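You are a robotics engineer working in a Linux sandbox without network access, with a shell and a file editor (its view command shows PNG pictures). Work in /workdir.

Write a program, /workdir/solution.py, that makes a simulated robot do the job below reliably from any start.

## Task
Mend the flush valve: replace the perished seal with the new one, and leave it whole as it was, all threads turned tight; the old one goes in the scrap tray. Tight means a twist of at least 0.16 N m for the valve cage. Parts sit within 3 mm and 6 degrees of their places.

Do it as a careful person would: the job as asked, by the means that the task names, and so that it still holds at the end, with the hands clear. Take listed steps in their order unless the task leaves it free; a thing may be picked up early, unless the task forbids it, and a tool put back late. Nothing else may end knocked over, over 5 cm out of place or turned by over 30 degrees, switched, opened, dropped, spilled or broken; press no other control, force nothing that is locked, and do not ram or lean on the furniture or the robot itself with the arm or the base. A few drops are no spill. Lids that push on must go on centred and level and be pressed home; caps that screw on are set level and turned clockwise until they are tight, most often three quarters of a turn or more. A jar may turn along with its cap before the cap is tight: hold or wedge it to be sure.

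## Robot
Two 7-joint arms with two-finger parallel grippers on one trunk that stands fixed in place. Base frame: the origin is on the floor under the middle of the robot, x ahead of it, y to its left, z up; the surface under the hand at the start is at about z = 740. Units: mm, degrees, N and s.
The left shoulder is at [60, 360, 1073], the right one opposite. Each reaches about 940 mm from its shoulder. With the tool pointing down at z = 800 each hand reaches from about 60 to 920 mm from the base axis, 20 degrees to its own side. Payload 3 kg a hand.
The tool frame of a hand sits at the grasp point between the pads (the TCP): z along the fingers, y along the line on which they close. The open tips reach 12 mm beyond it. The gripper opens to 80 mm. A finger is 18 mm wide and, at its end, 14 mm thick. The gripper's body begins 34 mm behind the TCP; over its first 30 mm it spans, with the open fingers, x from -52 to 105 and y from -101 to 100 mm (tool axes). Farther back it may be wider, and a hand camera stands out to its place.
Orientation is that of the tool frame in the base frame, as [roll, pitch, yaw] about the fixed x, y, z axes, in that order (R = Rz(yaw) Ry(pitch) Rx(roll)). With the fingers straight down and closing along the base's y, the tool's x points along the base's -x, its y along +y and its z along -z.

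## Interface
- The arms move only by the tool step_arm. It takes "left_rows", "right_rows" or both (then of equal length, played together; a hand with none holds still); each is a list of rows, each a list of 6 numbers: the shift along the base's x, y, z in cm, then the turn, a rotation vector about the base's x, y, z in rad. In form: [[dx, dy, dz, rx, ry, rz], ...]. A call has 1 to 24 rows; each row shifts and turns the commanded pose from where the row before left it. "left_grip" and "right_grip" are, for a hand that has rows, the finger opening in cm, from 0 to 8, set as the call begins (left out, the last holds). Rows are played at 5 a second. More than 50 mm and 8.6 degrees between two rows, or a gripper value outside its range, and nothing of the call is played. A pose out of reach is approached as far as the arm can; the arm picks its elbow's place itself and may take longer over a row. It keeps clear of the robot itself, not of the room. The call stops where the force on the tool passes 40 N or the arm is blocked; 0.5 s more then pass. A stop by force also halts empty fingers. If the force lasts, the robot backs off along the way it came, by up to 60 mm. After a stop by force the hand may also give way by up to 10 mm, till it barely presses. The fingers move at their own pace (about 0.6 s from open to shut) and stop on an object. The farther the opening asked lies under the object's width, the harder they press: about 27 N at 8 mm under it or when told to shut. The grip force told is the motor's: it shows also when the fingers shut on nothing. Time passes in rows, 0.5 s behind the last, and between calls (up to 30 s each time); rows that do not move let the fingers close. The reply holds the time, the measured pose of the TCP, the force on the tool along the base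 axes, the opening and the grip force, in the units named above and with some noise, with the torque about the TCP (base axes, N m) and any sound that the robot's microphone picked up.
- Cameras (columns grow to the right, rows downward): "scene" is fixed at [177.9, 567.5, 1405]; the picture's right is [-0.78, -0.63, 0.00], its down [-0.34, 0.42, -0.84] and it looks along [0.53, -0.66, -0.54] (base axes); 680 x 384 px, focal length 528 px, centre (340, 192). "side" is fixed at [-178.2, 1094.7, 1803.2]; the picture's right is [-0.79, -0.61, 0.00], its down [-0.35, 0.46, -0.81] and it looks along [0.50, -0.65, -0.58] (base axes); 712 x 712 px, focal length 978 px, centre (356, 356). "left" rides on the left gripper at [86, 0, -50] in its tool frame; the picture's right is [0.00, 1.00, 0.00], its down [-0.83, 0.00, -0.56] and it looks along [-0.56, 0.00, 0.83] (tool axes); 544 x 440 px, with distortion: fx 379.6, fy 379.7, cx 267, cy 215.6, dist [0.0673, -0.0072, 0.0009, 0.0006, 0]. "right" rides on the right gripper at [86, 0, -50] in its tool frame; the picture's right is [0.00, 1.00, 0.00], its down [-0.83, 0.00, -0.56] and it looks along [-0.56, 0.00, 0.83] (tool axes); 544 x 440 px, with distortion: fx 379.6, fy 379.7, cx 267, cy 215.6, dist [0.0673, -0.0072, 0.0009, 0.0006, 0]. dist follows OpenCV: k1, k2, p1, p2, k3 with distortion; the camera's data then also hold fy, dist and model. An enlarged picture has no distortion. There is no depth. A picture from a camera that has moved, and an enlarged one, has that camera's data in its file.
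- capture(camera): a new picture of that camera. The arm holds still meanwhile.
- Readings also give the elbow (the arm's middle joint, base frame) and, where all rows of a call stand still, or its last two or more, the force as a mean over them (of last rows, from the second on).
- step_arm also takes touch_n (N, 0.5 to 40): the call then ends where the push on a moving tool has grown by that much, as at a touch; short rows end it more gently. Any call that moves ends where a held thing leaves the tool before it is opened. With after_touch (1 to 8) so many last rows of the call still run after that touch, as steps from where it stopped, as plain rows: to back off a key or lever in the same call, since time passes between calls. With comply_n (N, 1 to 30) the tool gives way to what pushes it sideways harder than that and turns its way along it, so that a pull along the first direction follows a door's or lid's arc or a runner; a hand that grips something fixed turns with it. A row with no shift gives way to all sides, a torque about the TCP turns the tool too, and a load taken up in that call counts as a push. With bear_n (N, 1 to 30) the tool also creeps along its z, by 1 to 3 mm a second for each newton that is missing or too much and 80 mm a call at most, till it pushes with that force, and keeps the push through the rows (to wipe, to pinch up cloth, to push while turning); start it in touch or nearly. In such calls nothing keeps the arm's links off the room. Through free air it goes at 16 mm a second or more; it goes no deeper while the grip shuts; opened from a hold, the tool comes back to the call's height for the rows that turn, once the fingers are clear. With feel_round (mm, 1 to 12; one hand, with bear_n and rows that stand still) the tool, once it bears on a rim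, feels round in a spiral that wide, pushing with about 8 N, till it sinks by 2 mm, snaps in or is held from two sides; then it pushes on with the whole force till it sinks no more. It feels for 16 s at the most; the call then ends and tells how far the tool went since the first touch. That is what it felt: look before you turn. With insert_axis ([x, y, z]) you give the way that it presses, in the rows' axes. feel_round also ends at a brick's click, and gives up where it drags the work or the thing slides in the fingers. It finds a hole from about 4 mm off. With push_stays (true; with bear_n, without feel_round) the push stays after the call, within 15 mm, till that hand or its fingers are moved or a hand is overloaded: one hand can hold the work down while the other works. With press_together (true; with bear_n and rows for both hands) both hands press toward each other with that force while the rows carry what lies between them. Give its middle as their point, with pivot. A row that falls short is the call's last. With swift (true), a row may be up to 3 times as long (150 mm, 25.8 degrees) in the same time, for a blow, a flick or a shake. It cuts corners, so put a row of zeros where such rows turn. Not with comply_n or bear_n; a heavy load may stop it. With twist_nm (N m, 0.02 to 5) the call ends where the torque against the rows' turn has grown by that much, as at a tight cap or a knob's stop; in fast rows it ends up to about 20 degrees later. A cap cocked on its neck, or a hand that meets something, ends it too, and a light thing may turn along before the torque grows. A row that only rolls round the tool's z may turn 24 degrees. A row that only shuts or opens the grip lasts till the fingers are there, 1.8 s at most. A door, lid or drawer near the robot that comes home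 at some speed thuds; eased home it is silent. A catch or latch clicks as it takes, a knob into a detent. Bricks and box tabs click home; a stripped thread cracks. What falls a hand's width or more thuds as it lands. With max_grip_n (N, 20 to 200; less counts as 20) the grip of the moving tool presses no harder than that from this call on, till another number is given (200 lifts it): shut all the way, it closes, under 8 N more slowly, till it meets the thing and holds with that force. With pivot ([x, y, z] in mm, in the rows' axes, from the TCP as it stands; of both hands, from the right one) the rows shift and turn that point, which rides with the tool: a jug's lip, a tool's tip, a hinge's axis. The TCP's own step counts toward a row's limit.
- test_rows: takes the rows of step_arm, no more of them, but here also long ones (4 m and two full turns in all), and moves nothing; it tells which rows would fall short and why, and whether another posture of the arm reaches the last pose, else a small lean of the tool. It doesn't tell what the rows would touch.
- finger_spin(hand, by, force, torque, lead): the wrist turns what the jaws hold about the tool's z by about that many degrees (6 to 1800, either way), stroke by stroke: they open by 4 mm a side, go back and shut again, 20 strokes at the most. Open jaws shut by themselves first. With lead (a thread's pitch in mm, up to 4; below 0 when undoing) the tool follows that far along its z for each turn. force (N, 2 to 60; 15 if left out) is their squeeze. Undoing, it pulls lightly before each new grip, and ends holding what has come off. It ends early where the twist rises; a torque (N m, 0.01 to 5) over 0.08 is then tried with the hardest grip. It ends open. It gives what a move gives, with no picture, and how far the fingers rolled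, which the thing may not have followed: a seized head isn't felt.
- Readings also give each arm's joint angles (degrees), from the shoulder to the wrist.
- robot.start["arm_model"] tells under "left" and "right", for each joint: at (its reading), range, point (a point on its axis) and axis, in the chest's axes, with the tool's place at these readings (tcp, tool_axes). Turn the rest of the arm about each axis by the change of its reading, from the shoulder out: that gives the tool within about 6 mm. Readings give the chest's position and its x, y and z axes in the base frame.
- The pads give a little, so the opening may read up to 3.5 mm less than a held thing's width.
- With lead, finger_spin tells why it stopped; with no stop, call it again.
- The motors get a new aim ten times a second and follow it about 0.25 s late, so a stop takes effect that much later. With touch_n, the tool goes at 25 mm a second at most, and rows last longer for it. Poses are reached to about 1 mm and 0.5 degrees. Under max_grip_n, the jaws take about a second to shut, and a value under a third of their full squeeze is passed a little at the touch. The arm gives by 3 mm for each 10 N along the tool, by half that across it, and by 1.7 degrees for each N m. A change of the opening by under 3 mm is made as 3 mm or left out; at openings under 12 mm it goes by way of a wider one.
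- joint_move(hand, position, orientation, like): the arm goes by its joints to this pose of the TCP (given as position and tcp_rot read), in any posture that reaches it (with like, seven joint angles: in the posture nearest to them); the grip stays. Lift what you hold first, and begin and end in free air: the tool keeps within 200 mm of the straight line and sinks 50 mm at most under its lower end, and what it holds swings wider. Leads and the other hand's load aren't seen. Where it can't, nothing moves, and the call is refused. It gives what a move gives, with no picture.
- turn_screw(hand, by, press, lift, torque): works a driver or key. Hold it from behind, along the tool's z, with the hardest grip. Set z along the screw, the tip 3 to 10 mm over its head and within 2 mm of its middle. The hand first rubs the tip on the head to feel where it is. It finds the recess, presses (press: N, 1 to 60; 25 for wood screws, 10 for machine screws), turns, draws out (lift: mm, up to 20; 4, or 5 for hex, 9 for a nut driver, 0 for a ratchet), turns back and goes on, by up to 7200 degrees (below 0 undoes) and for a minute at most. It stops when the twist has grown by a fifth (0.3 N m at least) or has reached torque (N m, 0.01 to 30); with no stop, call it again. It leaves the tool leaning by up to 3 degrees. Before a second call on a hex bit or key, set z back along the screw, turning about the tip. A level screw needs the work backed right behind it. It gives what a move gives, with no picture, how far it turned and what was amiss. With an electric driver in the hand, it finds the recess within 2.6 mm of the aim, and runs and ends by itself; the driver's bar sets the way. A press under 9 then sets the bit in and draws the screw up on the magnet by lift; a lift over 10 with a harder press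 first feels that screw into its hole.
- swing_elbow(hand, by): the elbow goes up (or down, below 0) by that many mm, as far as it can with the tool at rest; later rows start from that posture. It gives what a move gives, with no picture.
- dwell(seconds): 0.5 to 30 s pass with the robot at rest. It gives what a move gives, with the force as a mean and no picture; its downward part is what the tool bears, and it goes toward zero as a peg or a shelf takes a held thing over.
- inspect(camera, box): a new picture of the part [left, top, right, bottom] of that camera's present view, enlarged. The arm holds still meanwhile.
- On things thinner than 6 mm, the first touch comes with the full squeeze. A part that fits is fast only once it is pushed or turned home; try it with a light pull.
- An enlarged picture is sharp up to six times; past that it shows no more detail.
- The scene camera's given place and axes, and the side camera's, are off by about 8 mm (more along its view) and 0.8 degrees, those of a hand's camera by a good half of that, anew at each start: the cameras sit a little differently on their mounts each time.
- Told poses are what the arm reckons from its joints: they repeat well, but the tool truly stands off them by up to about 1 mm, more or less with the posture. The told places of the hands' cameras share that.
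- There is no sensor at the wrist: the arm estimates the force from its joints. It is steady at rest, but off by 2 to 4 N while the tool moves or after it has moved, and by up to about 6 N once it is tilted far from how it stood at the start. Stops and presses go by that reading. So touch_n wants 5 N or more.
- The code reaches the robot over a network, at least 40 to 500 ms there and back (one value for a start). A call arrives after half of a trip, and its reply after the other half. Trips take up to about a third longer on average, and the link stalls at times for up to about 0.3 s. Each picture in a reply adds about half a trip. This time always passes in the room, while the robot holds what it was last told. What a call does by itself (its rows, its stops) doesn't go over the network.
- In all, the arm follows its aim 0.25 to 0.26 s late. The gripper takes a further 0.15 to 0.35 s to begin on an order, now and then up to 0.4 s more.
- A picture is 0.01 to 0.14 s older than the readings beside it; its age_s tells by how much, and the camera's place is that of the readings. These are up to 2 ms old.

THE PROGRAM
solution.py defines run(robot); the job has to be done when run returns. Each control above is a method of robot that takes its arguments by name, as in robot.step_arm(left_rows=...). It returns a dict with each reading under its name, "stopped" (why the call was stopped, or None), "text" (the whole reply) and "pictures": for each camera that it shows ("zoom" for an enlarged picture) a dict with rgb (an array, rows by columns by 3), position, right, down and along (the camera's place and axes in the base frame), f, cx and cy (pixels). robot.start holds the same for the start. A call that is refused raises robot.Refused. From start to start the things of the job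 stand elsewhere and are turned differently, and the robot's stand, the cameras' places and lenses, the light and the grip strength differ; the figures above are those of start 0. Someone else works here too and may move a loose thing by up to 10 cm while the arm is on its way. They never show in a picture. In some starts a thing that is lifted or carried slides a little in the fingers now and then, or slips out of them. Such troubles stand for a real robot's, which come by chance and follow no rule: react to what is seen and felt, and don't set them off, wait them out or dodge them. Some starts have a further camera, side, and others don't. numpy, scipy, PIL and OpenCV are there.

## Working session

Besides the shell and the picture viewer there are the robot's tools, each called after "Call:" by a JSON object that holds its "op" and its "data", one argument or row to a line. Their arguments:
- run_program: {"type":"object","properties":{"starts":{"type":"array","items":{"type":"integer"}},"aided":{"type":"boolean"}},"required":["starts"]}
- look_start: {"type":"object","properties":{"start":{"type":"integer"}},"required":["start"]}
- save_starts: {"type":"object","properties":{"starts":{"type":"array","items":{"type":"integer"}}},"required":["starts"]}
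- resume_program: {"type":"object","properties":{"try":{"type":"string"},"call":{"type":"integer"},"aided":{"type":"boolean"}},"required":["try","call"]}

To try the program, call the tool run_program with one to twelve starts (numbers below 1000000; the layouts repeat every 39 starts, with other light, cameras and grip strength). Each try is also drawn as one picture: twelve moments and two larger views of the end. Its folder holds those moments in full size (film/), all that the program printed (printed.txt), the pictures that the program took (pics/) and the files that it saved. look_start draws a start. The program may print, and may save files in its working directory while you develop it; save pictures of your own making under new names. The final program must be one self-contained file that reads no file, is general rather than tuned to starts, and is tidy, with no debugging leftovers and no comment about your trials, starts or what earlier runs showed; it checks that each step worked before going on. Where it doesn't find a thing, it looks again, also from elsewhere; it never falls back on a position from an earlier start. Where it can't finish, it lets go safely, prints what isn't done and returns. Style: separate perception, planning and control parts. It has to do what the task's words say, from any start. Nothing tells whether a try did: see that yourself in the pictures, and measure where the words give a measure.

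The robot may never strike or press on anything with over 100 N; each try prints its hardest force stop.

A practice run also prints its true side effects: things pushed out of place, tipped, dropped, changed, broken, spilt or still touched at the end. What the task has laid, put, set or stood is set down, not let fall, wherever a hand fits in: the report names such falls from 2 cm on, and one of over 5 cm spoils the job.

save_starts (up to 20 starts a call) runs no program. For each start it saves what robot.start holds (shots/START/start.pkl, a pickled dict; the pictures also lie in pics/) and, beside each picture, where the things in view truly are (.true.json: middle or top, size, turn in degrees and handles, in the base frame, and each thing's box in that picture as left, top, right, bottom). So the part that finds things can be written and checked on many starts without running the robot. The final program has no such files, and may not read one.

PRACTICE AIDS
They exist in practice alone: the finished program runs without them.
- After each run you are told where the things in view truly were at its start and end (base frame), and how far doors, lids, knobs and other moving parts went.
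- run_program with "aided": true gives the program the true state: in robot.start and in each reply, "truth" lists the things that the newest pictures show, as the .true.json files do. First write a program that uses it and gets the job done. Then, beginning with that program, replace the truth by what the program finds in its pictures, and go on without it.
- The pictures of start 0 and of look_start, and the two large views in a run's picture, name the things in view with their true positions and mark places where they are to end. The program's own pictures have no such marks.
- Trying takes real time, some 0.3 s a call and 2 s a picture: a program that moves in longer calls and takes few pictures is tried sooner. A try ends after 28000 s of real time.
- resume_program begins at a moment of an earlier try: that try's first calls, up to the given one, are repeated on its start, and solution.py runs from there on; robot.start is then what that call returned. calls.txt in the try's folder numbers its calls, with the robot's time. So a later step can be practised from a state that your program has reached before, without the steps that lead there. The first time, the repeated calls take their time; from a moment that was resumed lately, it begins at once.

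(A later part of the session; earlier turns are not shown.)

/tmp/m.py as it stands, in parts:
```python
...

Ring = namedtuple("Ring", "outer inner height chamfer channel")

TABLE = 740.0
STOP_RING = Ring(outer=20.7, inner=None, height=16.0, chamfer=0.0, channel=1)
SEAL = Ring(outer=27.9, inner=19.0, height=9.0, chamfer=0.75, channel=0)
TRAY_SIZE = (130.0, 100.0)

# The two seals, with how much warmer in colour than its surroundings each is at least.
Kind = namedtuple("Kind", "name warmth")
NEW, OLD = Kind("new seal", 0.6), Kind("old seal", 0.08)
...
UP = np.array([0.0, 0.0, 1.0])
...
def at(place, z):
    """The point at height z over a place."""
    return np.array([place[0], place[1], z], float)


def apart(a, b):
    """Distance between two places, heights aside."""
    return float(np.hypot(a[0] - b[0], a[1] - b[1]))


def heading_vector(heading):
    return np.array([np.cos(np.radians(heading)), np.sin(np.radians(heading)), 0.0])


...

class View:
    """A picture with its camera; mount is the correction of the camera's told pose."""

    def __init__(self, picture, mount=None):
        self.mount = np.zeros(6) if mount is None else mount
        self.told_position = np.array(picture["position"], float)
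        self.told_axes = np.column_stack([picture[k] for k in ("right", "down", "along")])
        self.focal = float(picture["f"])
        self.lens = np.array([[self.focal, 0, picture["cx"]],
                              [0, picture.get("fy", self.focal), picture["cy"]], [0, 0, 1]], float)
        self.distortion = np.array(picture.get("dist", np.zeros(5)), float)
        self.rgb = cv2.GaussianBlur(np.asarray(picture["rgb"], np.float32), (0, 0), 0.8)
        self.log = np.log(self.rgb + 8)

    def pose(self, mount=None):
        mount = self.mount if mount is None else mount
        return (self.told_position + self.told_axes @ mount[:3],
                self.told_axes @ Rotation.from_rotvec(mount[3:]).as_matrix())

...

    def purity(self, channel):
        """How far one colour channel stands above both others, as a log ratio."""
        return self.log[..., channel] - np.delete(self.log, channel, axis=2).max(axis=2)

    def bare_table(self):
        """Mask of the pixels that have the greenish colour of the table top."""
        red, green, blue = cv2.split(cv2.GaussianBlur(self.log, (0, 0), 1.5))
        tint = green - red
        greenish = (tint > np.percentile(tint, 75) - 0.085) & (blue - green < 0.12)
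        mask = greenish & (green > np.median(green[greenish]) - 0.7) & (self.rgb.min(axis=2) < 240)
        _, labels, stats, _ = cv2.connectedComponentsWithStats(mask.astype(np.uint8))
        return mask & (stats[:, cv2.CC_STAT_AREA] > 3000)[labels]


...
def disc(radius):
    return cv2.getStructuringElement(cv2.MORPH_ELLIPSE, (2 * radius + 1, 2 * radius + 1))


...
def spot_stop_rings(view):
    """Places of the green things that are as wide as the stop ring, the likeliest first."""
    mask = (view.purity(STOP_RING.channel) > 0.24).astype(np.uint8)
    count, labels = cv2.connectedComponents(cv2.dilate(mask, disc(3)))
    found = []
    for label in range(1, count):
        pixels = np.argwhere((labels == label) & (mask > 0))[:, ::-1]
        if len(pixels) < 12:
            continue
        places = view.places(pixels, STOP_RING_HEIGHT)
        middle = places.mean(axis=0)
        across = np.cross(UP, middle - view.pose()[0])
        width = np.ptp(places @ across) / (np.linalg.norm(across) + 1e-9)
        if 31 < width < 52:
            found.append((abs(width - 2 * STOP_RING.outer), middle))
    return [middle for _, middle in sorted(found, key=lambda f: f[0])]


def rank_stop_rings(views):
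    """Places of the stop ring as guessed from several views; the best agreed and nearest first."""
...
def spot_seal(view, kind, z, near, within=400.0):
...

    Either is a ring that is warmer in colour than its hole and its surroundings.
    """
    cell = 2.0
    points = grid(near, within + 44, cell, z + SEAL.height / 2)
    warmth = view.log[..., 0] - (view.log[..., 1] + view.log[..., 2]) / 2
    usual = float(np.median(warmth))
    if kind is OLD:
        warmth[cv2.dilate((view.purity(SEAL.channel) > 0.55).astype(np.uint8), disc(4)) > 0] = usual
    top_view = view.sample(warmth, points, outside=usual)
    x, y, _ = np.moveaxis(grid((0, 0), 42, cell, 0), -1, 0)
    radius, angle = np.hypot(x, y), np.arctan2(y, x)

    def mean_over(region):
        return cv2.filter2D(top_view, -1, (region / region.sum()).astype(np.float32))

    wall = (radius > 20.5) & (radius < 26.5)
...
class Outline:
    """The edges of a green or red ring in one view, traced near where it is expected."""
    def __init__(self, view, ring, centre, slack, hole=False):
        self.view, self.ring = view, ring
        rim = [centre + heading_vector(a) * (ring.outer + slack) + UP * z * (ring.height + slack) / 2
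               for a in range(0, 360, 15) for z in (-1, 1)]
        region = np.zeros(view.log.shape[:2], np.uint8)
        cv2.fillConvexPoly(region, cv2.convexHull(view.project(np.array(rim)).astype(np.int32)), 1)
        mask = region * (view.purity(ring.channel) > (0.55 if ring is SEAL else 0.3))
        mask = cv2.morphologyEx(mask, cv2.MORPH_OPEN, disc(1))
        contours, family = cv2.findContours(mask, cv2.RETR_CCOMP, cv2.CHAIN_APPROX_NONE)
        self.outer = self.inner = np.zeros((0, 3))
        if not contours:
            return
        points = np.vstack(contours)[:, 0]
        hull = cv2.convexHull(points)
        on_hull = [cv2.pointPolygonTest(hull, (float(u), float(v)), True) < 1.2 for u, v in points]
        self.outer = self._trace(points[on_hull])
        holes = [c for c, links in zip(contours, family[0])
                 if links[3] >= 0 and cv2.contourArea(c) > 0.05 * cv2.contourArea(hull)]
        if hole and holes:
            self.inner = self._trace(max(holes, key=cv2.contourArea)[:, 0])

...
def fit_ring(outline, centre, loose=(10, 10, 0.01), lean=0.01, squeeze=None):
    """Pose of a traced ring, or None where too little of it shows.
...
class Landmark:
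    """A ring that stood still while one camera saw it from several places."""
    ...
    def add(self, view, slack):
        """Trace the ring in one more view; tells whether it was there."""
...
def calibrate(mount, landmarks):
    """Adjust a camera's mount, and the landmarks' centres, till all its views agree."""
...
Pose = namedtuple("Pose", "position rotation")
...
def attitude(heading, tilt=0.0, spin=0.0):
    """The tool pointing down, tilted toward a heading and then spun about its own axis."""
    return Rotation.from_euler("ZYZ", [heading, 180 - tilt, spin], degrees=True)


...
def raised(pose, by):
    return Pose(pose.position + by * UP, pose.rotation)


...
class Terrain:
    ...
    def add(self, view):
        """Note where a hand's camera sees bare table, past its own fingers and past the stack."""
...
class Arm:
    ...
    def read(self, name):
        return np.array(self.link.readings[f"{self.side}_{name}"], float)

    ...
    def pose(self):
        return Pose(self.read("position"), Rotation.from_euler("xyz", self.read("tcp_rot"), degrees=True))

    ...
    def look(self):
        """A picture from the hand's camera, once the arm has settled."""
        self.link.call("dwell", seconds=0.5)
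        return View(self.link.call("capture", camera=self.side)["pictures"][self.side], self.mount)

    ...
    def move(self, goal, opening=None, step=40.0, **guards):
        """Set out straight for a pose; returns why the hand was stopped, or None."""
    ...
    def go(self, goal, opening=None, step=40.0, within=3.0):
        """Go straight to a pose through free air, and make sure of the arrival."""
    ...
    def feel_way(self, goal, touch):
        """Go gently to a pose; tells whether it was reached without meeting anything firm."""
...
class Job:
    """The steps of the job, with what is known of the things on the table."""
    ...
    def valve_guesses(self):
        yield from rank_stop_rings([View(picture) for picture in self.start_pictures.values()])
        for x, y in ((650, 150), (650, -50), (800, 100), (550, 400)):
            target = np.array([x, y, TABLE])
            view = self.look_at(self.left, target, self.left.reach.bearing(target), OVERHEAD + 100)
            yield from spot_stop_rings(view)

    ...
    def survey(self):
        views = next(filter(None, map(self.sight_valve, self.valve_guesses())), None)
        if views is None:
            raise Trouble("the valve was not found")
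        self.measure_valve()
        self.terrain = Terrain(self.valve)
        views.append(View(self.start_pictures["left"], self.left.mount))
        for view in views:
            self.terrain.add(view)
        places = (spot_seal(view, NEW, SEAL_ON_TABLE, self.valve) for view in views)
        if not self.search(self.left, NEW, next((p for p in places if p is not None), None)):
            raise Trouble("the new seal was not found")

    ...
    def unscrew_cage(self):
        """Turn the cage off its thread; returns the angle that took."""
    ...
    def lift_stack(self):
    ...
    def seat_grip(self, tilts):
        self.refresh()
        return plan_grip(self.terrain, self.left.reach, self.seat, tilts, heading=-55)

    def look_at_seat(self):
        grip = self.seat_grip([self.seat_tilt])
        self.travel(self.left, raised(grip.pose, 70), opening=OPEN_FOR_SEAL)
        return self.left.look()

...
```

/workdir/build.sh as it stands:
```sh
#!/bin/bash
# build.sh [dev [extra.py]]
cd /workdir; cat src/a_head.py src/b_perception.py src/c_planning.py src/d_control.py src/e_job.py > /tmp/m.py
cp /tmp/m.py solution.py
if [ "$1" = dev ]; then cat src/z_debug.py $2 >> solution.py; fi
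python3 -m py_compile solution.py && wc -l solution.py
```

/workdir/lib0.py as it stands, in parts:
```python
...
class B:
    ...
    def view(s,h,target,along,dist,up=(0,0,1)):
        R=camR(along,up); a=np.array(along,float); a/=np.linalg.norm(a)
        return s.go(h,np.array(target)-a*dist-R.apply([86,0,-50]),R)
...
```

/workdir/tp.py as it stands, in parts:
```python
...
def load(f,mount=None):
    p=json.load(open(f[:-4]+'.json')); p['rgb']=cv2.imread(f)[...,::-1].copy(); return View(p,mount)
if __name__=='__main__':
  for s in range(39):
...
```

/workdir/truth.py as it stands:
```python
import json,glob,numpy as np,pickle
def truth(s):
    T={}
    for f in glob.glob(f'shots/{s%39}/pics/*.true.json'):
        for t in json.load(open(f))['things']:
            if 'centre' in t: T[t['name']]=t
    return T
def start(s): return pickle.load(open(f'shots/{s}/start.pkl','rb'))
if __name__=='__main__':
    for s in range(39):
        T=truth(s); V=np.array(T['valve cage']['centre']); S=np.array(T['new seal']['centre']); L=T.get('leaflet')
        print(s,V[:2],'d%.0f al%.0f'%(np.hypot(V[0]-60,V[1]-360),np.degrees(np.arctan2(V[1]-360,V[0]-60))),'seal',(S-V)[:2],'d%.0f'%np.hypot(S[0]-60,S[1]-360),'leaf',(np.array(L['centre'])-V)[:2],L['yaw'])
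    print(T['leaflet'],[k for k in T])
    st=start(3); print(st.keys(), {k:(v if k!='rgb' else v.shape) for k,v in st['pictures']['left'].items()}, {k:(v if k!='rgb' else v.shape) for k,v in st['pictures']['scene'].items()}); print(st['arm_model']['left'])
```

```bash
cd /workdir && python3 - <<'E'
def sub(path, old, new, n=1):
    s = open(path).read()
    assert s.count(old) == n, (path, old[:60], s.count(old))
    open(path, 'w').write(s.replace(old, new))
P='src/b_perception.py'
sub(P,'''class View:
    """A picture with its camera; mount is the correction of the camera's told pose."""

    def __init__(self, picture, mount=None):
        self.mount = np.zeros(6) if mount is None else mount
''','''def white_balance(picture):
    """Gains for red, green and blue that give the commonest colour, the table's, its usual tint."""
    log = np.log(cv2.GaussianBlur(np.asarray(picture["rgb"], np.float32), (0, 0), 2) + 8)
    casts = (log - log[..., 1:2] - TABLE_TINT)[..., ::2].reshape(-1, 2)
    edges = np.arange(-0.305, 0.31, 0.01)
    counts = ndimage.gaussian_filter(np.histogram2d(*casts.T, bins=[edges, edges])[0], 3)
    red, blue = edges[list(np.unravel_index(np.argmax(counts), counts.shape))] + 0.005
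    return np.exp([-red, 0, -blue]).astype(np.float32)


class View:
    """A picture with its camera; mount is the correction of the camera's told pose."""

    def __init__(self, picture, gains, mount=None):
        self.mount = np.zeros(6) if mount is None else mount
''')
sub(P,'''(0, 0), 0.8)
        self.log = np.log(self.rgb + 8)''','''(0, 0), 0.8)
        self.glare = self.rgb.min(axis=2) > 240
        self.rgb *= gains
        self.log = np.log(self.rgb + 8)''')
sub(P,"& (self.rgb.min(axis=2) < 240)","& ~self.glare")
sub('src/a_head.py','TRAY_SIZE = (130.0, 100.0)\n','TRAY_SIZE = (130.0, 100.0)\nTABLE_TINT = np.array([-0.07, 0.0, -0.11])  # log ratios of red, green and blue to green\n')
sub('src/d_control.py','''        self.mount = np.zeros(6)
''','''        self.gains, self.mount = white_balance(link.readings["pictures"][side]), np.zeros(6)
''')
sub('src/d_control.py','["pictures"][self.side], self.mount)','["pictures"][self.side], self.gains, self.mount)')
sub('src/e_job.py','[View(picture) for picture in self.start_pictures.values()]','[View(picture, self.left.gains) for picture in self.start_pictures.values()]')
sub('src/e_job.py','View(self.start_pictures["left"], self.left.mount)','View(self.start_pictures["left"], self.left.gains, self.left.mount)')
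sub('tp.py','''p['rgb']=cv2.imread(f)[...,::-1].copy(); return View(p,mount)''','''p['rgb']=cv2.imread(f)[...,::-1].copy()
    g=white_balance({'rgb':cv2.imread(f[:f.rindex('/')]+'/000_'+('right' if 'right' in f[-10:] else 'left')+'.png')[...,::-1].copy()}); return View(p,g,mount)''')
E
./build.sh; cat > /tmp/t2.py <<'E'
import sys,glob,json,re; sys.path.insert(0,'/tmp'); sys.path.insert(0,'/workdir')
from m import *
from tp import load
from truth import truth,start
np.set_printoptions(precision=2)
rows=[]
for d in sorted(glob.glob('/workdir/runs/01[78]_*')+glob.glob('/workdir/runs/020_*')):
    fs=[f for f in sorted(glob.glob(d+'/pics/*_left.png')) if '/000_' not in f]
    out=[]
    for f in fs[2:5]:
        v=load(f); l=v.log; gr=l[...,1]-l[...,0]; gb=l[...,1]-l[...,2]
        m=cv2.erode(((gr>0.35)&(gb>0.1)).astype('uint8'),disc(3))>0
        out.append([np.percentile(gr[m],5),np.median(gr[m]),np.percentile(gb[m],5),np.median(gb[m])])
    v=load(fs[0]); l=v.log; t=v.bare_table(); o=[np.median((l[...,1]-l[...,k])[t]) for k in (0,2)]
    fr=[f for f in sorted(glob.glob(d+'/pics/*_right.png')) if '/000_' not in f]
    if fr:
        v=load(fr[0]); l=v.log; t=v.bare_table(); o+=[np.median((l[...,1]-l[...,k])[t]) for k in (0,2)]
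    else: o+=[.07,.11]
    rows.append(np.r_[np.min(out,0),o])
rows=np.array(rows)
print('ring g-r p5,med; g-b p5,med; table L, R:\nmin',rows.min(0),'\nmean',rows.mean(0),'\nmax',rows.max(0))
o=np.array([np.r_[np.log(white_balance(start(s)['pictures']['left']))[::2],np.log(white_balance(start(s)['pictures']['right']))[::2]] for s in range(39)])
print(o.min(0),o.mean(0),o.std(0),o.max(0),np.corrcoef(o.T)[[0,1],[2,3]])
E
python3 /tmp/t2.py
```

```text
1365 solution.py
ring g-r p5,med; g-b p5,med; table L, R:
min [0.37 0.46 0.31 0.37 0.06 0.08 0.06 0.09] 
mean [0.4  0.49 0.4  0.47 0.07 0.1  0.07 0.11] 
max [0.44 0.51 0.42 0.51 0.08 0.11 0.07 0.11]
[-0.07 -0.08 -0.08 -0.06] [0.   0.01 0.01 0.01] [0.03 0.04 0.04 0.04] [0.06 0.1  0.08 0.09] [0.17 0.65]
```

```bash
cd /workdir && python3 - <<'E'
def sub(path, old, new, n=1):
    s = open(path).read()
    assert s.count(old) == n, (path, old[:60], s.count(old))
    open(path, 'w').write(s.replace(old, new))
P='src/b_perception.py'
sub('src/a_head.py','Ring = namedtuple("Ring", "outer inner height chamfer channel")','# A ring\'s sizes, and the colour channel that stands above both others by at least that log ratio.\nRing = namedtuple("Ring", "outer inner height chamfer channel purity")')
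sub('src/a_head.py','chamfer=0.0, channel=1)','chamfer=0.0, channel=1, purity=0.25)')
sub('src/a_head.py','chamfer=0.75, channel=0)','chamfer=0.75, channel=0, purity=0.55)')
sub(P,'''    def purity(self, channel):
        """How far one colour channel stands above both others, as a log ratio."""
        return self.log[..., channel] - np.delete(self.log, channel, axis=2).max(axis=2)
''','''    def coloured_like(self, ring):
        """Mask of the pixels that have a ring's colour."""
        others = np.delete(self.log, ring.channel, axis=2).max(axis=2)
        return (self.log[..., ring.channel] - others > ring.purity).astype(np.uint8)
''')
sub(P,"mask = (view.purity(STOP_RING.channel) > 0.24).astype(np.uint8)","mask = view.coloured_like(STOP_RING)")
sub(P,"cv2.dilate((view.purity(SEAL.channel) > 0.55).astype(np.uint8), disc(4))","cv2.dilate(view.coloured_like(SEAL), disc(4))")
sub(P,'''        mask = region * (view.purity(ring.channel) > (0.55 if ring is SEAL else 0.3))
        mask = cv2.morphologyEx(mask, cv2.MORPH_OPEN, disc(1))''','''        mask = cv2.morphologyEx(region * view.coloured_like(ring), cv2.MORPH_OPEN, disc(1))''')
E
./build.sh; cat > /tmp/t3.py <<'E'
import sys,glob,json,re; sys.path.insert(0,'/tmp'); sys.path.insert(0,'/workdir')
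from m import *
from tp import load
from truth import truth,start
np.set_printoptions(precision=2,suppress=True)
for d in sorted(glob.glob('/workdir/runs/018_*')+glob.glob('/workdir/runs/020_*')):
    s=int(d.split('start')[1]); V=np.array(truth(s)['stop ring']['centre'])
    fs=[f for f in sorted(glob.glob(d+'/pics/*_left.png')) if '/000_' not in f][:5]
    mount=np.zeros(6); vs=[load(f,mount) for f in fs]
    p=[q for q in spot_stop_rings(vs[0]) if apart(q,V)<80]
    mk=Landmark(STOP_RING,p[0]); ok=[mk.add(v,22) for v in vs[:2]]; calibrate(mount,[mk])
    er=[]
    for v in vs[2:]:
        f=fit_ring(Outline(v,STOP_RING,mk.centre,16),mk.centre,loose=(10,10,3)); er.append(None if f is None else round(f.error,2)); ok.append(mk.add(v,12))
    calibrate(mount,[mk]); print(s,sum(ok),er,mk.centre-V,mount[:3])
bad=[]
for s in range(39):
    st=start(s); g=white_balance(st['pictures']['left']); V=np.array(truth(s)['stop ring']['centre'])
    r=rank_stop_rings([View(p,g) for p in st['pictures'].values()])
    if not r or apart(r[0],V)>30: bad.append((s,[round(apart(q,V)) for q in r]))
print(bad)
E
python3 /tmp/t3.py
```

```text
1366 solution.py
39 5 [0.1, 0.11, 0.11] [-0.04 -0.72  0.21] [1.21 3.86 1.84]
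46 5 [0.09, 0.11, 0.14] [-0.3  -0.49  0.34] [-3.01  0.75 -4.18]
51 5 [0.09, 0.1, 0.08] [ 0.2  -0.63  0.31] [-0.14  3.23 -2.91]
52 5 [0.08, 0.08, 0.08] [-0.41 -0.44  0.09] [ 1.05 -1.79 -1.83]
57 5 [0.07, 0.1, 0.08] [0.15 0.36 0.28] [8.82 3.56 9.63]
60 5 [0.09, 0.08, 0.1] [ 0.4  -0.77 -0.01] [-6.83 -1.13 -7.15]
62 5 [0.1, 0.12, 0.12] [-0.06 -0.56  0.23] [-2.26  5.4   1.98]
68 5 [0.08, 0.08, 0.12] [ 0.47 -0.06 -0.01] [5.51 2.36 4.58]
107 5 [0.06, 0.05, 0.07] [-0.04 -0.09  0.23] [ 0.21  0.85 16.13]
111 5 [0.09, 0.1, 0.11] [-0.12  0.36  0.11] [ 4.48  0.9  -0.32]
62 5 [0.12, 0.13, 0.12] [-0.08 -0.53  0.29] [-2.07  5.44  2.31]
85 5 [0.08, 0.08, 0.09] [-0.34  0.67  0.04] [1.46 2.77 3.69]
90 5 [0.08, 0.09, 0.07] [0.13 1.23 0.27] [ 2.52 -2.84 -3.83]
91 5 [0.08, 0.07, 0.06] [ 0.13 -0.42  0.23] [2.41 2.79 3.45]
96 5 [0.08, 0.08, 0.09] [ 0.06 -0.42  0.13] [-4.09  3.75 -3.5 ]
99 5 [0.07, 0.09, 0.09] [ 0.23  0.68 -0.04] [-0.46 -0.07  5.43]
[]
```

```bash
cd /workdir && cat > exp/e2.py <<'E'
def dev_run(robot):
    job = Job(robot); link = job.link; arm = job.left
    last = {}
    def T(name):
        t = link.readings.get('truth') or []
        if isinstance(t, dict): t = t.get('things', [])
        for x in t:
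            if 'centre' in x: last[x['name']] = np.r_[x['centre'], x.get('tilt', 0)]
        return last.get(name)
    job.survey()
    V = job.valve
    def state(name):
        arm.look(); t = T(name)
        return f"o{arm.pose.position[2] - t[2]:.0f}t{t[3]:.0f}w{arm.width:.0f}/{float(arm.read('grasp_force')):.1f}"
    if abs(V[1] - 130) < 10 or abs(V[1] - 30) < 10 and V[0] > 690:
        out = []
        for tilt, shift, low, wall in ((18, 0, 0, 0), (18, 3.5, 0, 0), (18, 6, 0, 0), (18, 0, 0, 1), (12, 0, 0, 0), (12, 4.5, 0, 0), (28, 2, 0, 0), (28, 0, 0, 1),
                                       (18, 3.5, 1, 0), (18, 0, 1, 0), (-18, -3.5, 0, 0), (0, 0, 0, 1), (6, 0, 0, 0), (18, 3.5, 0, 0)):
            c = T('new seal')[:3] if out else job.lying[NEW]
            h = -45; R = attitude(h, tilt); t = np.radians(abs(tilt))
            pose = Pose(at(c, 744.5) + (12 * np.cos(t) + 9 * np.sin(t) - 3.8 - low) * UP + shift * heading_vector(h) + wall * 22.5 * heading_vector(h + 90), R)
            op = 26 if wall else 69
            if not out:
                arm.go(raised(pose, 120), opening=op); arm.look()
                pose = Pose(pose.position + at(T('new seal')[:3] - c, 0), R)
            arm.go(raised(pose, 30), opening=op); arm.go(raised(pose, 14), step=8, within=1)
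            ok = arm.feel_way(pose, 7); dz = arm.pose.position[2] - pose.position[2]; fz = arm.read('force')[2]
            arm.grip(3 if wall else 51); a = state('new seal')
            arm.go(raised(arm.pose, 35), step=8, within=6); b = state('new seal')
            arm.move(raised(arm.pose, 40), step=25); arm.move(raised(arm.pose, -40), step=25); d = state('new seal')
            out.append(f"{tilt},{shift},{low},{wall}: dz{dz:.1f} F{fz:.0f} {a} {b} {d}")
            arm.feel_way(raised(pose, 1), 7); arm.grip(op - 3); arm.go(raised(pose, 30)); arm.look()
        open('exp.txt', 'w').write('\n'.join(out))
        return
    job.unscrew_cage(); job.lift_stack()
    grip = job.seat_grip([0, 6, 12, 18]); job.seat_tilt = grip.tilt
    job.look_at_seat(); f = open('exp.txt', 'w', buffering=1)
    R = grip.pose.rotation; z = grip.pose.position[2]
    for depth, w, step in ((6.5, 44, 6), (6.5, 40, 6), (6.5, 47, 6), (6.5, 54, 6), (6.5, 44, 3), (6.5, 35, 6), (6.5, 51, 6), (6.5, 53, 3), (6.5, 44, 6), (6.5, 40, 3), (6.5, 54, 3), (6.5, 47, 3)):
        pose = raised(grip.pose, -depth)
        arm.go(pose, opening=66, step=10, within=1.2)
        arm.grip(w); a = f"w{arm.width:.0f}/{float(arm.read('grasp_force')):.0f}"
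        stop = arm.move(raised(arm.pose, 25), step=step); a += f" {'L' if stop else '-'} w{arm.width:.0f}"
        arm.go(raised(pose, 25), step=step); b = state('perished seal')
        arm.move(raised(arm.pose, 30), step=25); arm.move(raised(arm.pose, -30), step=25); d = state('perished seal')
        t = T('perished seal'); off = t[:3] - arm.pose.position
        if t[2] > 810:
            arm.go(Pose(at(V, 808.8) - off * [0, 0, 1] - heading_vector(-55) * (off @ heading_vector(-55)), R), step=6, within=0.8)
        arm.grip(66); arm.look(); t = T('perished seal')
        print(f"{w},{step}: {a} {b} {d} back {t - np.r_[V[:2], 0, 0].round()}", file=f)
        if apart(t, V) > 4 or t[2] > 802:
            job.look_at_seat(); break
E
./build.sh dev exp/e2.py; python3 - <<'E'
import sys; sys.path.insert(0,'/workdir')
import os; os.chdir('/workdir')
from truth import *
for s in (1,2,4,8,14,15,17):
    T=truth(s); V=np.array(T['stop ring']['centre']); print(s,V[:2],(np.array(T['new seal']['centre'])-V)[:2])
E
```

```text
1473 solution.py
1 [660. 130.] [ 57. 175.]
2 [710.  30.] [-52. 155.]
4 [660. 130.] [-71. 106.]
8 [710.  30.] [-26. 213.]
14 [660. 130.] [ 21. 173.]
15 [760.  30.] [-15. 194.]
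17 [760.  30.] [-128.  275.]
```

```bash
cd /workdir && python3 - <<'E'
s=open('exp/e2.py').read()
s=s.replace("""            arm.feel_way(raised(pose, 1), 7); arm.grip(op - 3)""","""            open('exp.txt', 'w').write('\\n'.join(out) + '\\n')
            arm.feel_way(raised(pose, 1), 7); arm.grip(op - 3)""").replace("        open('exp.txt', 'w').write('\\n'.join(out))\n","")
open('exp/e2.py','w').write(s)
E
./build.sh dev exp/e2.py
```

```text
1473 solution.py
```

Call:
{"op": "run_program", "data": {
  "starts": [62,96,107,111,85,123,118,119,125],
  "aided": true
}}

```text
start 62: the program ran to its end; ended at 234 s after 130 calls; force stops 1, the hardest at 40 N; side effects: fv tube is still touched; picture: runs/021_start62/film.png
truly, at the start (base frame, mm): new seal middle [743.0, -89.0, 744.0], turned 0.0 degrees; lift tube middle [610.0, -20.0, 856.0], turned -90.0 degrees; stop ring middle [610.0, -20.0, 874.0], turned -90.0 degrees; flush button middle [610.0, -20.0, 916.0], turned -90.0 degrees; valve cage middle [610.0, -20.0, 819.0], turned -90.0 degrees; perished seal middle [610.0, -20.0, 800.0], turned -90.0 degrees; scrap tray top [585.0, -290.0, 744.0], turned -90.0 degrees; scrap tray middle [585.0, -290.0, 752.0], turned -90.0 degrees
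truly, at the end (base frame, mm): new seal middle [743.0, -89.0, 744.0], turned 0.0 degrees; lift tube middle [501.0, -191.0, 835.0], turned -105.0 degrees; stop ring middle [501.0, -191.0, 842.0], turned 102.0 degrees; flush button middle [501.0, -191.0, 895.0], turned -105.0 degrees; valve cage middle [501.0, -191.0, 787.0], turned 104.0 degrees; perished seal middle [621.0, -14.0, 802.0], turned -89.0 degrees; scrap tray top [585.0, -290.0, 744.0], turned -90.0 degrees; scrap tray middle [585.0, -290.0, 752.0], turned -90.0 degrees; leaflet middle [921.0, 65.0, 873.0], turned -93.0 degrees

start 96: the program ran to its end; ended at 385 s after 252 calls; force stops 0; side effects: fv tube is still touched; picture: runs/021_start96/film.png
truly, at the start (base frame, mm): new seal middle [487.0, 0.0, 744.0], turned -53.0 degrees; lift tube middle [660.0, 30.0, 856.0], turned -90.0 degrees; stop ring middle [660.0, 30.0, 874.0], turned -90.0 degrees; flush button middle [660.0, 30.0, 916.0], turned -90.0 degrees; valve cage middle [660.0, 30.0, 819.0], turned -90.0 degrees; perished seal middle [660.0, 30.0, 800.0], turned -90.0 degrees; scrap tray top [635.0, -240.0, 744.0], turned -90.0 degrees; scrap tray middle [635.0, -240.0, 752.0], turned -90.0 degrees; leaflet middle [866.0, 43.0, 873.0], turned -74.0 degrees
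truly, at the end (base frame, mm): new seal middle [487.0, 0.0, 744.0], turned -53.0 degrees; lift tube middle [510.0, -240.0, 836.0], turned -105.0 degrees; stop ring middle [511.0, -240.0, 842.0], turned 95.0 degrees; flush button middle [510.0, -240.0, 896.0], turned -105.0 degrees; valve cage middle [511.0, -240.0, 787.0], turned 98.0 degrees; perished seal middle [660.0, 30.0, 800.0], turned -91.0 degrees; scrap tray top [635.0, -240.0, 744.0], turned -90.0 degrees; scrap tray middle [635.0, -240.0, 752.0], turned -90.0 degrees; leaflet middle [866.0, 43.0, 873.0], turned -74.0 degrees

start 107: the program ran to its end; ended at 378 s after 258 calls; force stops 0; side effects: fv tube is still touched; picture: runs/021_start107/film.png
truly, at the start (base frame, mm): new seal middle [847.0, 101.0, 744.0], turned 92.0 degrees; lift tube middle [760.0, -20.0, 856.0], turned -90.0 degrees; stop ring middle [760.0, -20.0, 874.0], turned -90.0 degrees; flush button middle [760.0, -20.0, 916.0], turned -90.0 degrees; valve cage middle [760.0, -20.0, 819.0], turned -90.0 degrees; perished seal middle [760.0, -20.0, 800.0], turned -90.0 degrees; scrap tray top [735.0, -290.0, 744.0], turned -90.0 degrees; scrap tray middle [735.0, -290.0, 752.0], turned -90.0 degrees
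truly, at the end (base frame, mm): new seal middle [847.0, 101.0, 744.0], turned 92.0 degrees; lift tube middle [610.0, -290.0, 837.0], turned -105.0 degrees; stop ring middle [610.0, -290.0, 842.0], turned 100.0 degrees; flush button middle [610.0, -290.0, 897.0], turned -105.0 degrees; valve cage middle [610.0, -290.0, 787.0], turned 100.0 degrees; perished seal middle [760.0, -20.0, 800.0], turned -90.0 degrees; scrap tray top [735.0, -290.0, 744.0], turned -90.0 degrees; scrap tray middle [735.0, -290.0, 752.0], turned -90.0 degrees; leaflet middle [1074.0, 23.0, 873.0], turned -77.0 degrees

start 111: the program ran to its end; ended at 362 s after 254 calls; force stops 0; side effects: fv tube is still touched; picture: runs/021_start111/film.png
truly, at the start (base frame, mm): new seal middle [566.0, 180.0, 744.0], turned -110.0 degrees; lift tube middle [660.0, -70.0, 856.0], turned -90.0 degrees; stop ring middle [660.0, -70.0, 874.0], turned -90.0 degrees; flush button middle [660.0, -70.0, 916.0], turned -90.0 degrees; valve cage middle [660.0, -70.0, 819.0], turned -90.0 degrees; perished seal middle [660.0, -70.0, 800.0], turned -90.0 degrees; scrap tray top [635.0, -340.0, 744.0], turned -90.0 degrees; scrap tray middle [635.0, -340.0, 752.0], turned -90.0 degrees
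truly, at the end (base frame, mm): new seal middle [566.0, 180.0, 744.0], turned -110.0 degrees; lift tube middle [514.0, -300.0, 837.0], turned -105.0 degrees; stop ring middle [514.0, -300.0, 842.0], turned 103.0 degrees; flush button middle [514.0, -300.0, 897.0], turned -105.0 degrees; valve cage middle [514.0, -300.0, 787.0], turned 103.0 degrees; perished seal middle [660.0, -70.0, 800.0], turned -90.0 degrees; scrap tray top [635.0, -340.0, 744.0], turned -90.0 degrees; scrap tray middle [635.0, -340.0, 752.0], turned -90.0 degrees; leaflet middle [921.0, -48.0, 873.0], turned -101.0 degrees

start 85: the program ran to its end; ended at 328 s after 256 calls; force stops 0; side effects: fv tube is still touched; picture: runs/021_start85/film.png
truly, at the start (base frame, mm): new seal middle [770.0, 97.0, 744.0], turned 94.0 degrees; lift tube middle [760.0, -70.0, 856.0], turned -90.0 degrees; stop ring middle [760.0, -70.0, 874.0], turned -90.0 degrees; flush button middle [760.0, -70.0, 916.0], turned -90.0 degrees; valve cage middle [760.0, -70.0, 819.0], turned -90.0 degrees; perished seal middle [760.0, -70.0, 800.0], turned -90.0 degrees; scrap tray top [735.0, -340.0, 744.0], turned -90.0 degrees; scrap tray middle [735.0, -340.0, 752.0], turned -90.0 degrees
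truly, at the end (base frame, mm): new seal middle [770.0, 97.0, 744.0], turned 94.0 degrees; lift tube middle [610.0, -339.0, 837.0], turned -105.0 degrees; stop ring middle [610.0, -339.0, 842.0], turned 100.0 degrees; flush button middle [611.0, -339.0, 897.0], turned -105.0 degrees; valve cage middle [610.0, -339.0, 787.0], turned 101.0 degrees; perished seal middle [761.0, -71.0, 800.0], turned -91.0 degrees; scrap tray top [735.0, -340.0, 744.0], turned -90.0 degrees; scrap tray middle [735.0, -340.0, 752.0], turned -90.0 degrees; leaflet middle [1047.0, -20.0, 873.0], turned -87.0 degrees

start 123: the program ran to its end; ended at 235 s after 134 calls; force stops 0; side effects: fv tube is still touched; picture: runs/021_start123/film.png
truly, at the start (base frame, mm): new seal middle [555.0, 166.0, 744.0], turned 82.0 degrees; lift tube middle [710.0, 80.0, 856.0], turned -90.0 degrees; stop ring middle [710.0, 80.0, 874.0], turned -90.0 degrees; flush button middle [710.0, 80.0, 916.0], turned -90.0 degrees; valve cage middle [710.0, 80.0, 819.0], turned -90.0 degrees; perished seal middle [710.0, 80.0, 800.0], turned -90.0 degrees; scrap tray top [685.0, -190.0, 744.0], turned -90.0 degrees; scrap tray middle [685.0, -190.0, 752.0], turned -90.0 degrees
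truly, at the end (base frame, mm): new seal middle [555.0, 166.0, 744.0], turned 82.0 degrees; lift tube middle [560.0, -190.0, 837.0], turned -105.0 degrees; stop ring middle [560.0, -190.0, 842.0], turned 97.0 degrees; flush button middle [560.0, -190.0, 897.0], turned -106.0 degrees; valve cage middle [560.0, -190.0, 787.0], turned 99.0 degrees; perished seal middle [707.0, 69.0, 802.0], turned -96.0 degrees; scrap tray top [685.0, -190.0, 744.0], turned -90.0 degrees; scrap tray middle [685.0, -190.0, 752.0], turned -90.0 degrees; leaflet middle [911.0, 233.0, 873.0], turned -96.0 degrees

start 118: the program ran to its end; ended at 353 s after 278 calls; force stops 0; side effects: none; picture: runs/021_start118/film.png
truly, at the start (base frame, mm): new seal middle [717.0, 305.0, 744.0], turned -76.0 degrees; lift tube middle [660.0, 130.0, 856.0], turned -90.0 degrees; stop ring middle [660.0, 130.0, 874.0], turned -90.0 degrees; flush button middle [660.0, 130.0, 916.0], turned -90.0 degrees; valve cage middle [660.0, 130.0, 819.0], turned -90.0 degrees; perished seal middle [660.0, 130.0, 800.0], turned -90.0 degrees; scrap tray top [635.0, -140.0, 744.0], turned -90.0 degrees
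truly, at the end (base frame, mm): new seal middle [725.0, 305.0, 744.0], turned -61.0 degrees; lift tube middle [660.0, 130.0, 856.0], turned -90.0 degrees; stop ring middle [660.0, 130.0, 874.0], turned -90.0 degrees; flush button middle [660.0, 130.0, 916.0], turned -90.0 degrees; valve cage middle [660.0, 130.0, 819.0], turned -90.0 degrees; perished seal middle [660.0, 130.0, 800.0], turned -90.0 degrees; scrap tray top [635.0, -140.0, 744.0], turned -90.0 degrees; leaflet middle [928.0, 267.0, 873.0], turned -91.0 degrees; torch middle [995.0, 630.0, 762.0], turned -65.0 degrees

start 119: the program ran to its end; ended at 310 s after 275 calls; force stops 0; side effects: none; picture: runs/021_start119/film.png
truly, at the start (base frame, mm): new seal middle [658.0, 185.0, 744.0], turned -56.0 degrees; lift tube middle [710.0, 30.0, 856.0], turned -90.0 degrees; stop ring middle [710.0, 30.0, 874.0], turned -90.0 degrees; flush button middle [710.0, 30.0, 916.0], turned -90.0 degrees; valve cage middle [710.0, 30.0, 819.0], turned -90.0 degrees; perished seal middle [710.0, 30.0, 800.0], turned -90.0 degrees; scrap tray top [685.0, -240.0, 744.0], turned -90.0 degrees; scrap tray middle [685.0, -240.0, 752.0], turned -90.0 degrees
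truly, at the end (base frame, mm): new seal middle [666.0, 182.0, 744.0], turned -50.0 degrees; lift tube middle [710.0, 30.0, 856.0], turned -90.0 degrees; stop ring middle [710.0, 30.0, 874.0], turned -90.0 degrees; flush button middle [710.0, 30.0, 916.0], turned -90.0 degrees; valve cage middle [710.0, 30.0, 819.0], turned -90.0 degrees; perished seal middle [710.0, 30.0, 800.0], turned -90.0 degrees; scrap tray top [685.0, -240.0, 744.0], turned -90.0 degrees; leaflet middle [967.0, 117.0, 873.0], turned -91.0 degrees; scrap tray middle [685.0, -240.0, 752.0], turned -90.0 degrees

start 125: the program ran to its end; ended at 290 s after 277 calls; force stops 0; side effects: none; picture: runs/021_start125/film.png
truly, at the start (base frame, mm): new seal middle [684.0, 243.0, 744.0], turned -80.0 degrees; lift tube middle [710.0, 30.0, 856.0], turned -90.0 degrees; stop ring middle [710.0, 30.0, 874.0], turned -90.0 degrees; flush button middle [710.0, 30.0, 916.0], turned -90.0 degrees; valve cage middle [710.0, 30.0, 819.0], turned -90.0 degrees; perished seal middle [710.0, 30.0, 800.0], turned -90.0 degrees; scrap tray top [685.0, -240.0, 744.0], turned -90.0 degrees; scrap tray middle [685.0, -240.0, 752.0], turned -90.0 degrees
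truly, at the end (base frame, mm): new seal middle [689.0, 238.0, 744.0], turned -68.0 degrees; lift tube middle [710.0, 30.0, 856.0], turned -90.0 degrees; stop ring middle [710.0, 30.0, 874.0], turned -90.0 degrees; flush button middle [710.0, 30.0, 916.0], turned -90.0 degrees; valve cage middle [710.0, 30.0, 819.0], turned -90.0 degrees; perished seal middle [710.0, 30.0, 800.0], turned -90.0 degrees; scrap tray top [685.0, -240.0, 744.0], turned -90.0 degrees; leaflet middle [978.0, 88.0, 873.0], turned -71.0 degrees; scrap tray middle [685.0, -240.0, 752.0], turned -90.0 degrees
```

```bash
cd /workdir; for s in 62 96 107 111 85 123; do echo "## $s"; sed 's/back //; s/\. */ /g; s/\/\([0-9]*\) \([0-9]\) /\/\1.\2 /g; s/  */ /g' runs/021_start$s/exp.txt; done; for s in 118 119 125; do echo "## $s"; cat runs/021_start$s/exp.txt; done
```

```text
## 62
44,6: w55/36 L w42 o27t0w45/0.3 o27t0w45/0.1 [ 0 1 800 0 ]
40,6: w55/37 - w40 o4t0w40/6.0 o5t0w40/5.5 [ -1 0 800 0 ]
47,6: w55/36 L w44 o24t26w48/0.2 o24t26w48/0.2 [ 11 7 802 26 ]
## 96
44,6: w55/20 L w39 o27t0w44/0.1 o27t0w44/0.1 [ 0 0 800 0 ]
40,6: w55/20 L w36 o27t0w40/0.0 o27t0w40/0.1 [ 0 0 800 0 ]
47,6: w55/16 - w48 o4t0w48/2.5 o4t0w48/2.8 [ 0 0 800 0 ]
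54,6: w56/6 L w52 o27t0w54/0.0 o27t0w54/0.0 [ 0 0 800 0 ]
44,3: w55/20 L w43 o5t1w43/3.9 o5t1w43/4.1 [ 0 0 800 0 ]
35,6: w55/20 - w37 o5t1w37/9.1 o5t1w37/9.1 [ 0 0 800 0 ]
51,6: w55/12 L w50 o3t0w50/1.7 o3t0w50/1.8 [ 0 0 800 0 ]
53,3: w56/7 L w52 o5t2w52/1.3 o4t2w52/0.5 [ 0 0 800 0 ]
44,6: w55/20 - w46 o4t1w46/3.0 o4t1w46/3.4 [ 0 0 800 0 ]
40,3: w55/20 - w42 o3t2w42/5.4 o3t2w42/5.7 [ 0 0 800 0 ]
54,3: w56/4 - w54 o5t0w54/0.8 o5t0w54/1.4 [ 0 1 800 0 ]
47,3: w55/20 L w48 o5t1w48/2.2 o5t1w48/1.3 [ 0 0 800 0 ]
## 107
44,6: w55/24 L w38 o28t0w44/0.1 o28t0w44/0.1 [ 0 0 800 0 ]
40,6: w55/25 - w41 o4t1w41/5.4 o4t1w41/5.9 [ 0 0 800 0 ]
47,6: w55/19 L w45 o28t0w48/0.0 o28t0w48/0.0 [ 0 0 800 0 ]
54,6: w56/6 L w54 o8t0w53/1.8 o11t0w53/1.0 [ 0 0 800 0 ]
44,3: w55/24 L w43 o6t0w43/3.5 o5t0w43/4.3 [ 0 0 800 0 ]
35,6: w55/24 - w36 o5t2w38/10.6 o5t2w38/10.5 [ 0 0 800 0 ]
51,6: w55/15 L w50 o5t1w50/1.2 o4t1w50/1.4 [ 0 0 800 0 ]
53,3: w55/9 L w52 o5t1w52/0.8 o5t1w52/1.4 [ 1 -1 800 0 ]
44,6: w55/23 L w44 o4t2w44/3.8 o4t2w44/3.6 [ 0 0 800 0 ]
40,3: w55/24 - w41 o5t0w41/5.6 o5t0w41/5.6 [ 0 0 800 0 ]
54,3: w55/8 L w54 o10t0w53/1.6 o12t0w53/0.9 [ 0 1 800 0 ]
47,3: w55/19 L w46 o5t1w46/3.1 o4t1w46/3.0 [ 0 0 800 0 ]
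## 111
44,6: w55/45 L w42 o28t0w44/0.1 o28t0w44/0.0 [ 0 0 800 0 ]
40,6: w55/45 L w40 o4t2w40/6.6 o5t2w40/6.2 [ 0 0 800 0 ]
47,6: w55/45 L w45 o6t1w45/3.5 o5t1w45/3.3 [ 0 0 800 0 ]
54,6: w56/9 L w54 o7t0w54/1.2 o6t0w54/1.5 [ 1 0 800 0 ]
44,3: w54/45 L w36 o27t0w44/0.0 o27t0w44/0.2 [ -1 0 800 0 ]
35,6: w54/45 L w37 o5t2w36/10.3 o5t2w36/10.3 [ 0 0 800 0 ]
51,6: w55/28 L w42 o27t0w51/0.2 o28t0w51/0.0 [ 0 0 800 0 ]
53,3: w55/17 L w52 o4t0w52/1.3 o5t0w52/1.4 [ 0 0 800 0 ]
44,6: w55/45 L w44 o27t0w44/0.2 o27t0w44/0.0 [ 0 0 800 0 ]
40,3: w55/45 - w41 o4t1w41/6.1 o3t1w41/5.3 [ 0 0 800 0 ]
54,3: w56/10 L w62 o26t0w55/0.1 o27t0w55/0.0 [ 0 0 800 0 ]
47,3: w55/44 L w45 o2t1w46/3.0 o3t1w46/3.2 [ 0 0 800 0 ]
## 85
44,6: w55/32 L w42 o28t0w45/0.1 o28t0w45/0.1 [ 0 -1 800 0 ]
40,6: w55/32 - w42 o5t1w42/5.2 o6t1w42/5.1 [ 0 -1 800 0 ]
47,6: w55/32 L w39 o28t0w47/0.0 o29t0w47/0.0 [ 0 -1 800 0 ]
54,6: w56/6 L w54 o6t0w54/1.8 o7t0w54/1.6 [ 0 0 800 0 ]
44,3: w55/32 L w43 o2t6w43/4.6 o2t6w43/4.4 [ 0 -1 800 0 ]
35,6: w55/32 - w37 o6t2w37/10.0 o5t1w37/8.9 [ 0 0 800 0 ]
51,6: w55/19 L w51 o7t0w51/0.9 o8t0w51/0.8 [ 0 -1 800 0 ]
53,3: w55/13 L w52 o4t1w52/0.7 o4t1w52/1.2 [ 0 -1 800 0 ]
44,6: w55/32 L w43 o4t1w43/3.9 o4t1w43/4.8 [ 0 -1 800 0 ]
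40,3: w55/32 - w40 o5t1w40/6.6 o5t1w40/5.8 [ 0 -1 800 0 ]
54,3: w55/10 L w53 o5t2w53/0.9 o5t2w53/1.1 [ 0 -1 800 0 ]
47,3: w55/27 L w46 o6t1w46/3.0 o6t1w46/2.5 [ 1 -2 800 0 ]
## 123
44,6: w55/35 L w44 o6t1w44/3.0 o6t1w44/3.4 [ 0 0 800 0 ]
40,6: w54/36 L w34 o27t0w40/0.0 o27t0w40/0.1 [ 1 -1 800 0 ]
47,6: w54/35 L w47 o25t26w47/0.0 o26t26w47/0.0 [ -3 -11 802 26 ]
## 118
18,0,0,0: dz0.4 F-1 o11t0w51/1.0 o11t0w51/1.4 o11t0w51/1.1
18,3.5,0,0: dz-0.3 F4 o10t0w50/2.0 o10t0w50/1.7 o10t0w50/2.1
18,6,0,0: dz-0.2 F-0 o11t0w51/1.2 o11t0w51/1.6 o12t0w51/1.3
18,0,0,1: dz-0.3 F-0 o10t0w10/26.8 o9t0w10/27.1 o10t0w10/27.0
12,0,0,0: dz0.5 F0 o10t0w51/1.2 o10t0w51/1.3 o10t0w51/1.1
12,4.5,0,0: dz0.1 F-1 o10t0w51/1.4 o11t0w51/1.1 o10t0w51/1.0
28,2,0,0: dz-0.1 F-1 o11t0w51/0.7 o11t0w51/1.0 o12t0w51/2.0
28,0,0,1: dz-0.0 F-0 o11t0w10/34.0 o11t0w10/34.5 o11t0w9/34.0
18,3.5,1,0: dz0.7 F0 o10t0w51/0.6 o10t0w51/1.1 o10t0w51/1.0
18,0,1,0: dz0.6 F1 o10t0w51/0.9 o10t0w51/1.0 o10t0w51/1.2
-18,-3.5,0,0: dz0.0 F1 o11t0w51/0.7 o10t0w51/1.1 o10t0w51/1.5
0,0,0,1: dz0.7 F-0 o8t0w10/30.3 o8t0w10/30.1 o8t0w10/30.2
6,0,0,0: dz-0.1 F0 o8t0w51/1.6 o10t0w51/0.4 o11t0w51/0.2
18,3.5,0,0: dz-0.2 F-2 o10t0w51/1.4 o10t0w51/1.2 o10t0w51/0.9
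## 119
18,0,0,0: dz0.3 F2 o10t0w51/1.5 o11t0w51/0.6 o11t0w51/0.9
18,3.5,0,0: dz-0.1 F1 o10t0w50/0.8 o10t0w50/1.1 o10t0w50/1.6
18,6,0,0: dz0.4 F2 o10t0w50/0.2 o12t0w50/1.5 o13t0w50/0.6
18,0,0,1: dz-0.3 F2 o10t0w10/30.7 o11t0w10/31.1 o10t0w10/30.7
12,0,0,0: dz0.5 F2 o10t0w51/0.2 o10t0w51/0.6 o10t0w51/0.9
12,4.5,0,0: dz0.5 F1 o10t0w51/1.1 o10t0w51/1.2 o10t0w51/0.7
28,2,0,0: dz0.4 F1 o11t0w51/0.4 o12t0w51/0.9 o12t0w51/0.6
28,0,0,1: dz0.3 F4 o12t0w9/27.5 o12t0w9/28.3 o12t0w9/27.4
18,3.5,1,0: dz0.4 F4 o9t0w51/1.9 o10t0w51/1.5 o11t0w51/1.2
18,0,1,0: dz0.3 F4 o9t0w51/1.0 o10t0w51/0.6 o10t0w51/1.4
-18,-3.5,0,0: dz-0.7 F2 o10t0w50/0.9 o11t0w50/1.2 o11t0w50/1.2
0,0,0,1: dz0.1 F1 o8t0w10/29.2 o8t0w10/29.4 o8t0w10/29.4
6,0,0,0: dz0.5 F2 o10t0w50/1.4 o10t0w49/1.5 o10t0w49/0.9
18,3.5,0,0: dz0.3 F1 o10t0w50/1.5 o11t0w50/1.3 o10t0w50/1.4
## 125
18,0,0,0: dz-0.1 F1 o10t0w50/1.4 o10t0w50/1.5 o10t0w50/1.7
18,3.5,0,0: dz0.0 F0 o10t0w50/1.0 o10t0w50/1.4 o10t0w50/1.3
18,6,0,0: dz-0.4 F0 o10t0w50/1.1 o10t0w50/1.2 o10t0w50/0.8
18,0,0,1: dz0.1 F2 o10t0w10/18.6 o10t0w10/18.6 o10t0w10/18.3
12,0,0,0: dz-0.3 F1 o9t0w50/2.0 o10t0w50/1.5 o10t0w50/1.4
12,4.5,0,0: dz0.7 F2 o10t0w51/1.7 o11t0w51/1.0 o11t0w51/0.9
28,2,0,0: dz-0.0 F-1 o12t0w50/2.2 o11t0w50/1.9 o12t0w50/1.7
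28,0,0,1: dz0.2 F0 o11t0w10/13.5 o12t0w10/13.4 o12t0w10/13.5
18,3.5,1,0: dz1.0 F1 o10t0w51/1.5 o10t0w51/1.6 o10t0w51/1.7
18,0,1,0: dz0.7 F2 o9t0w51/2.0 o10t0w50/1.5 o11t0w50/1.3
-18,-3.5,0,0: dz0.8 F2 o11t0w50/1.5 o11t0w50/1.5 o11t0w50/2.0
0,0,0,1: dz0.7 F3 o8t0w10/18.4 o9t0w10/18.7 o9t0w10/18.8
6,0,0,0: dz-0.1 F1 o9t0w50/1.6 o9t0w50/2.4 o9t0w50/1.7
18,3.5,0,0: dz-0.2 F1 o10t0w51/1.0 o11t0w51/1.8 o11t0w51/1.2
```

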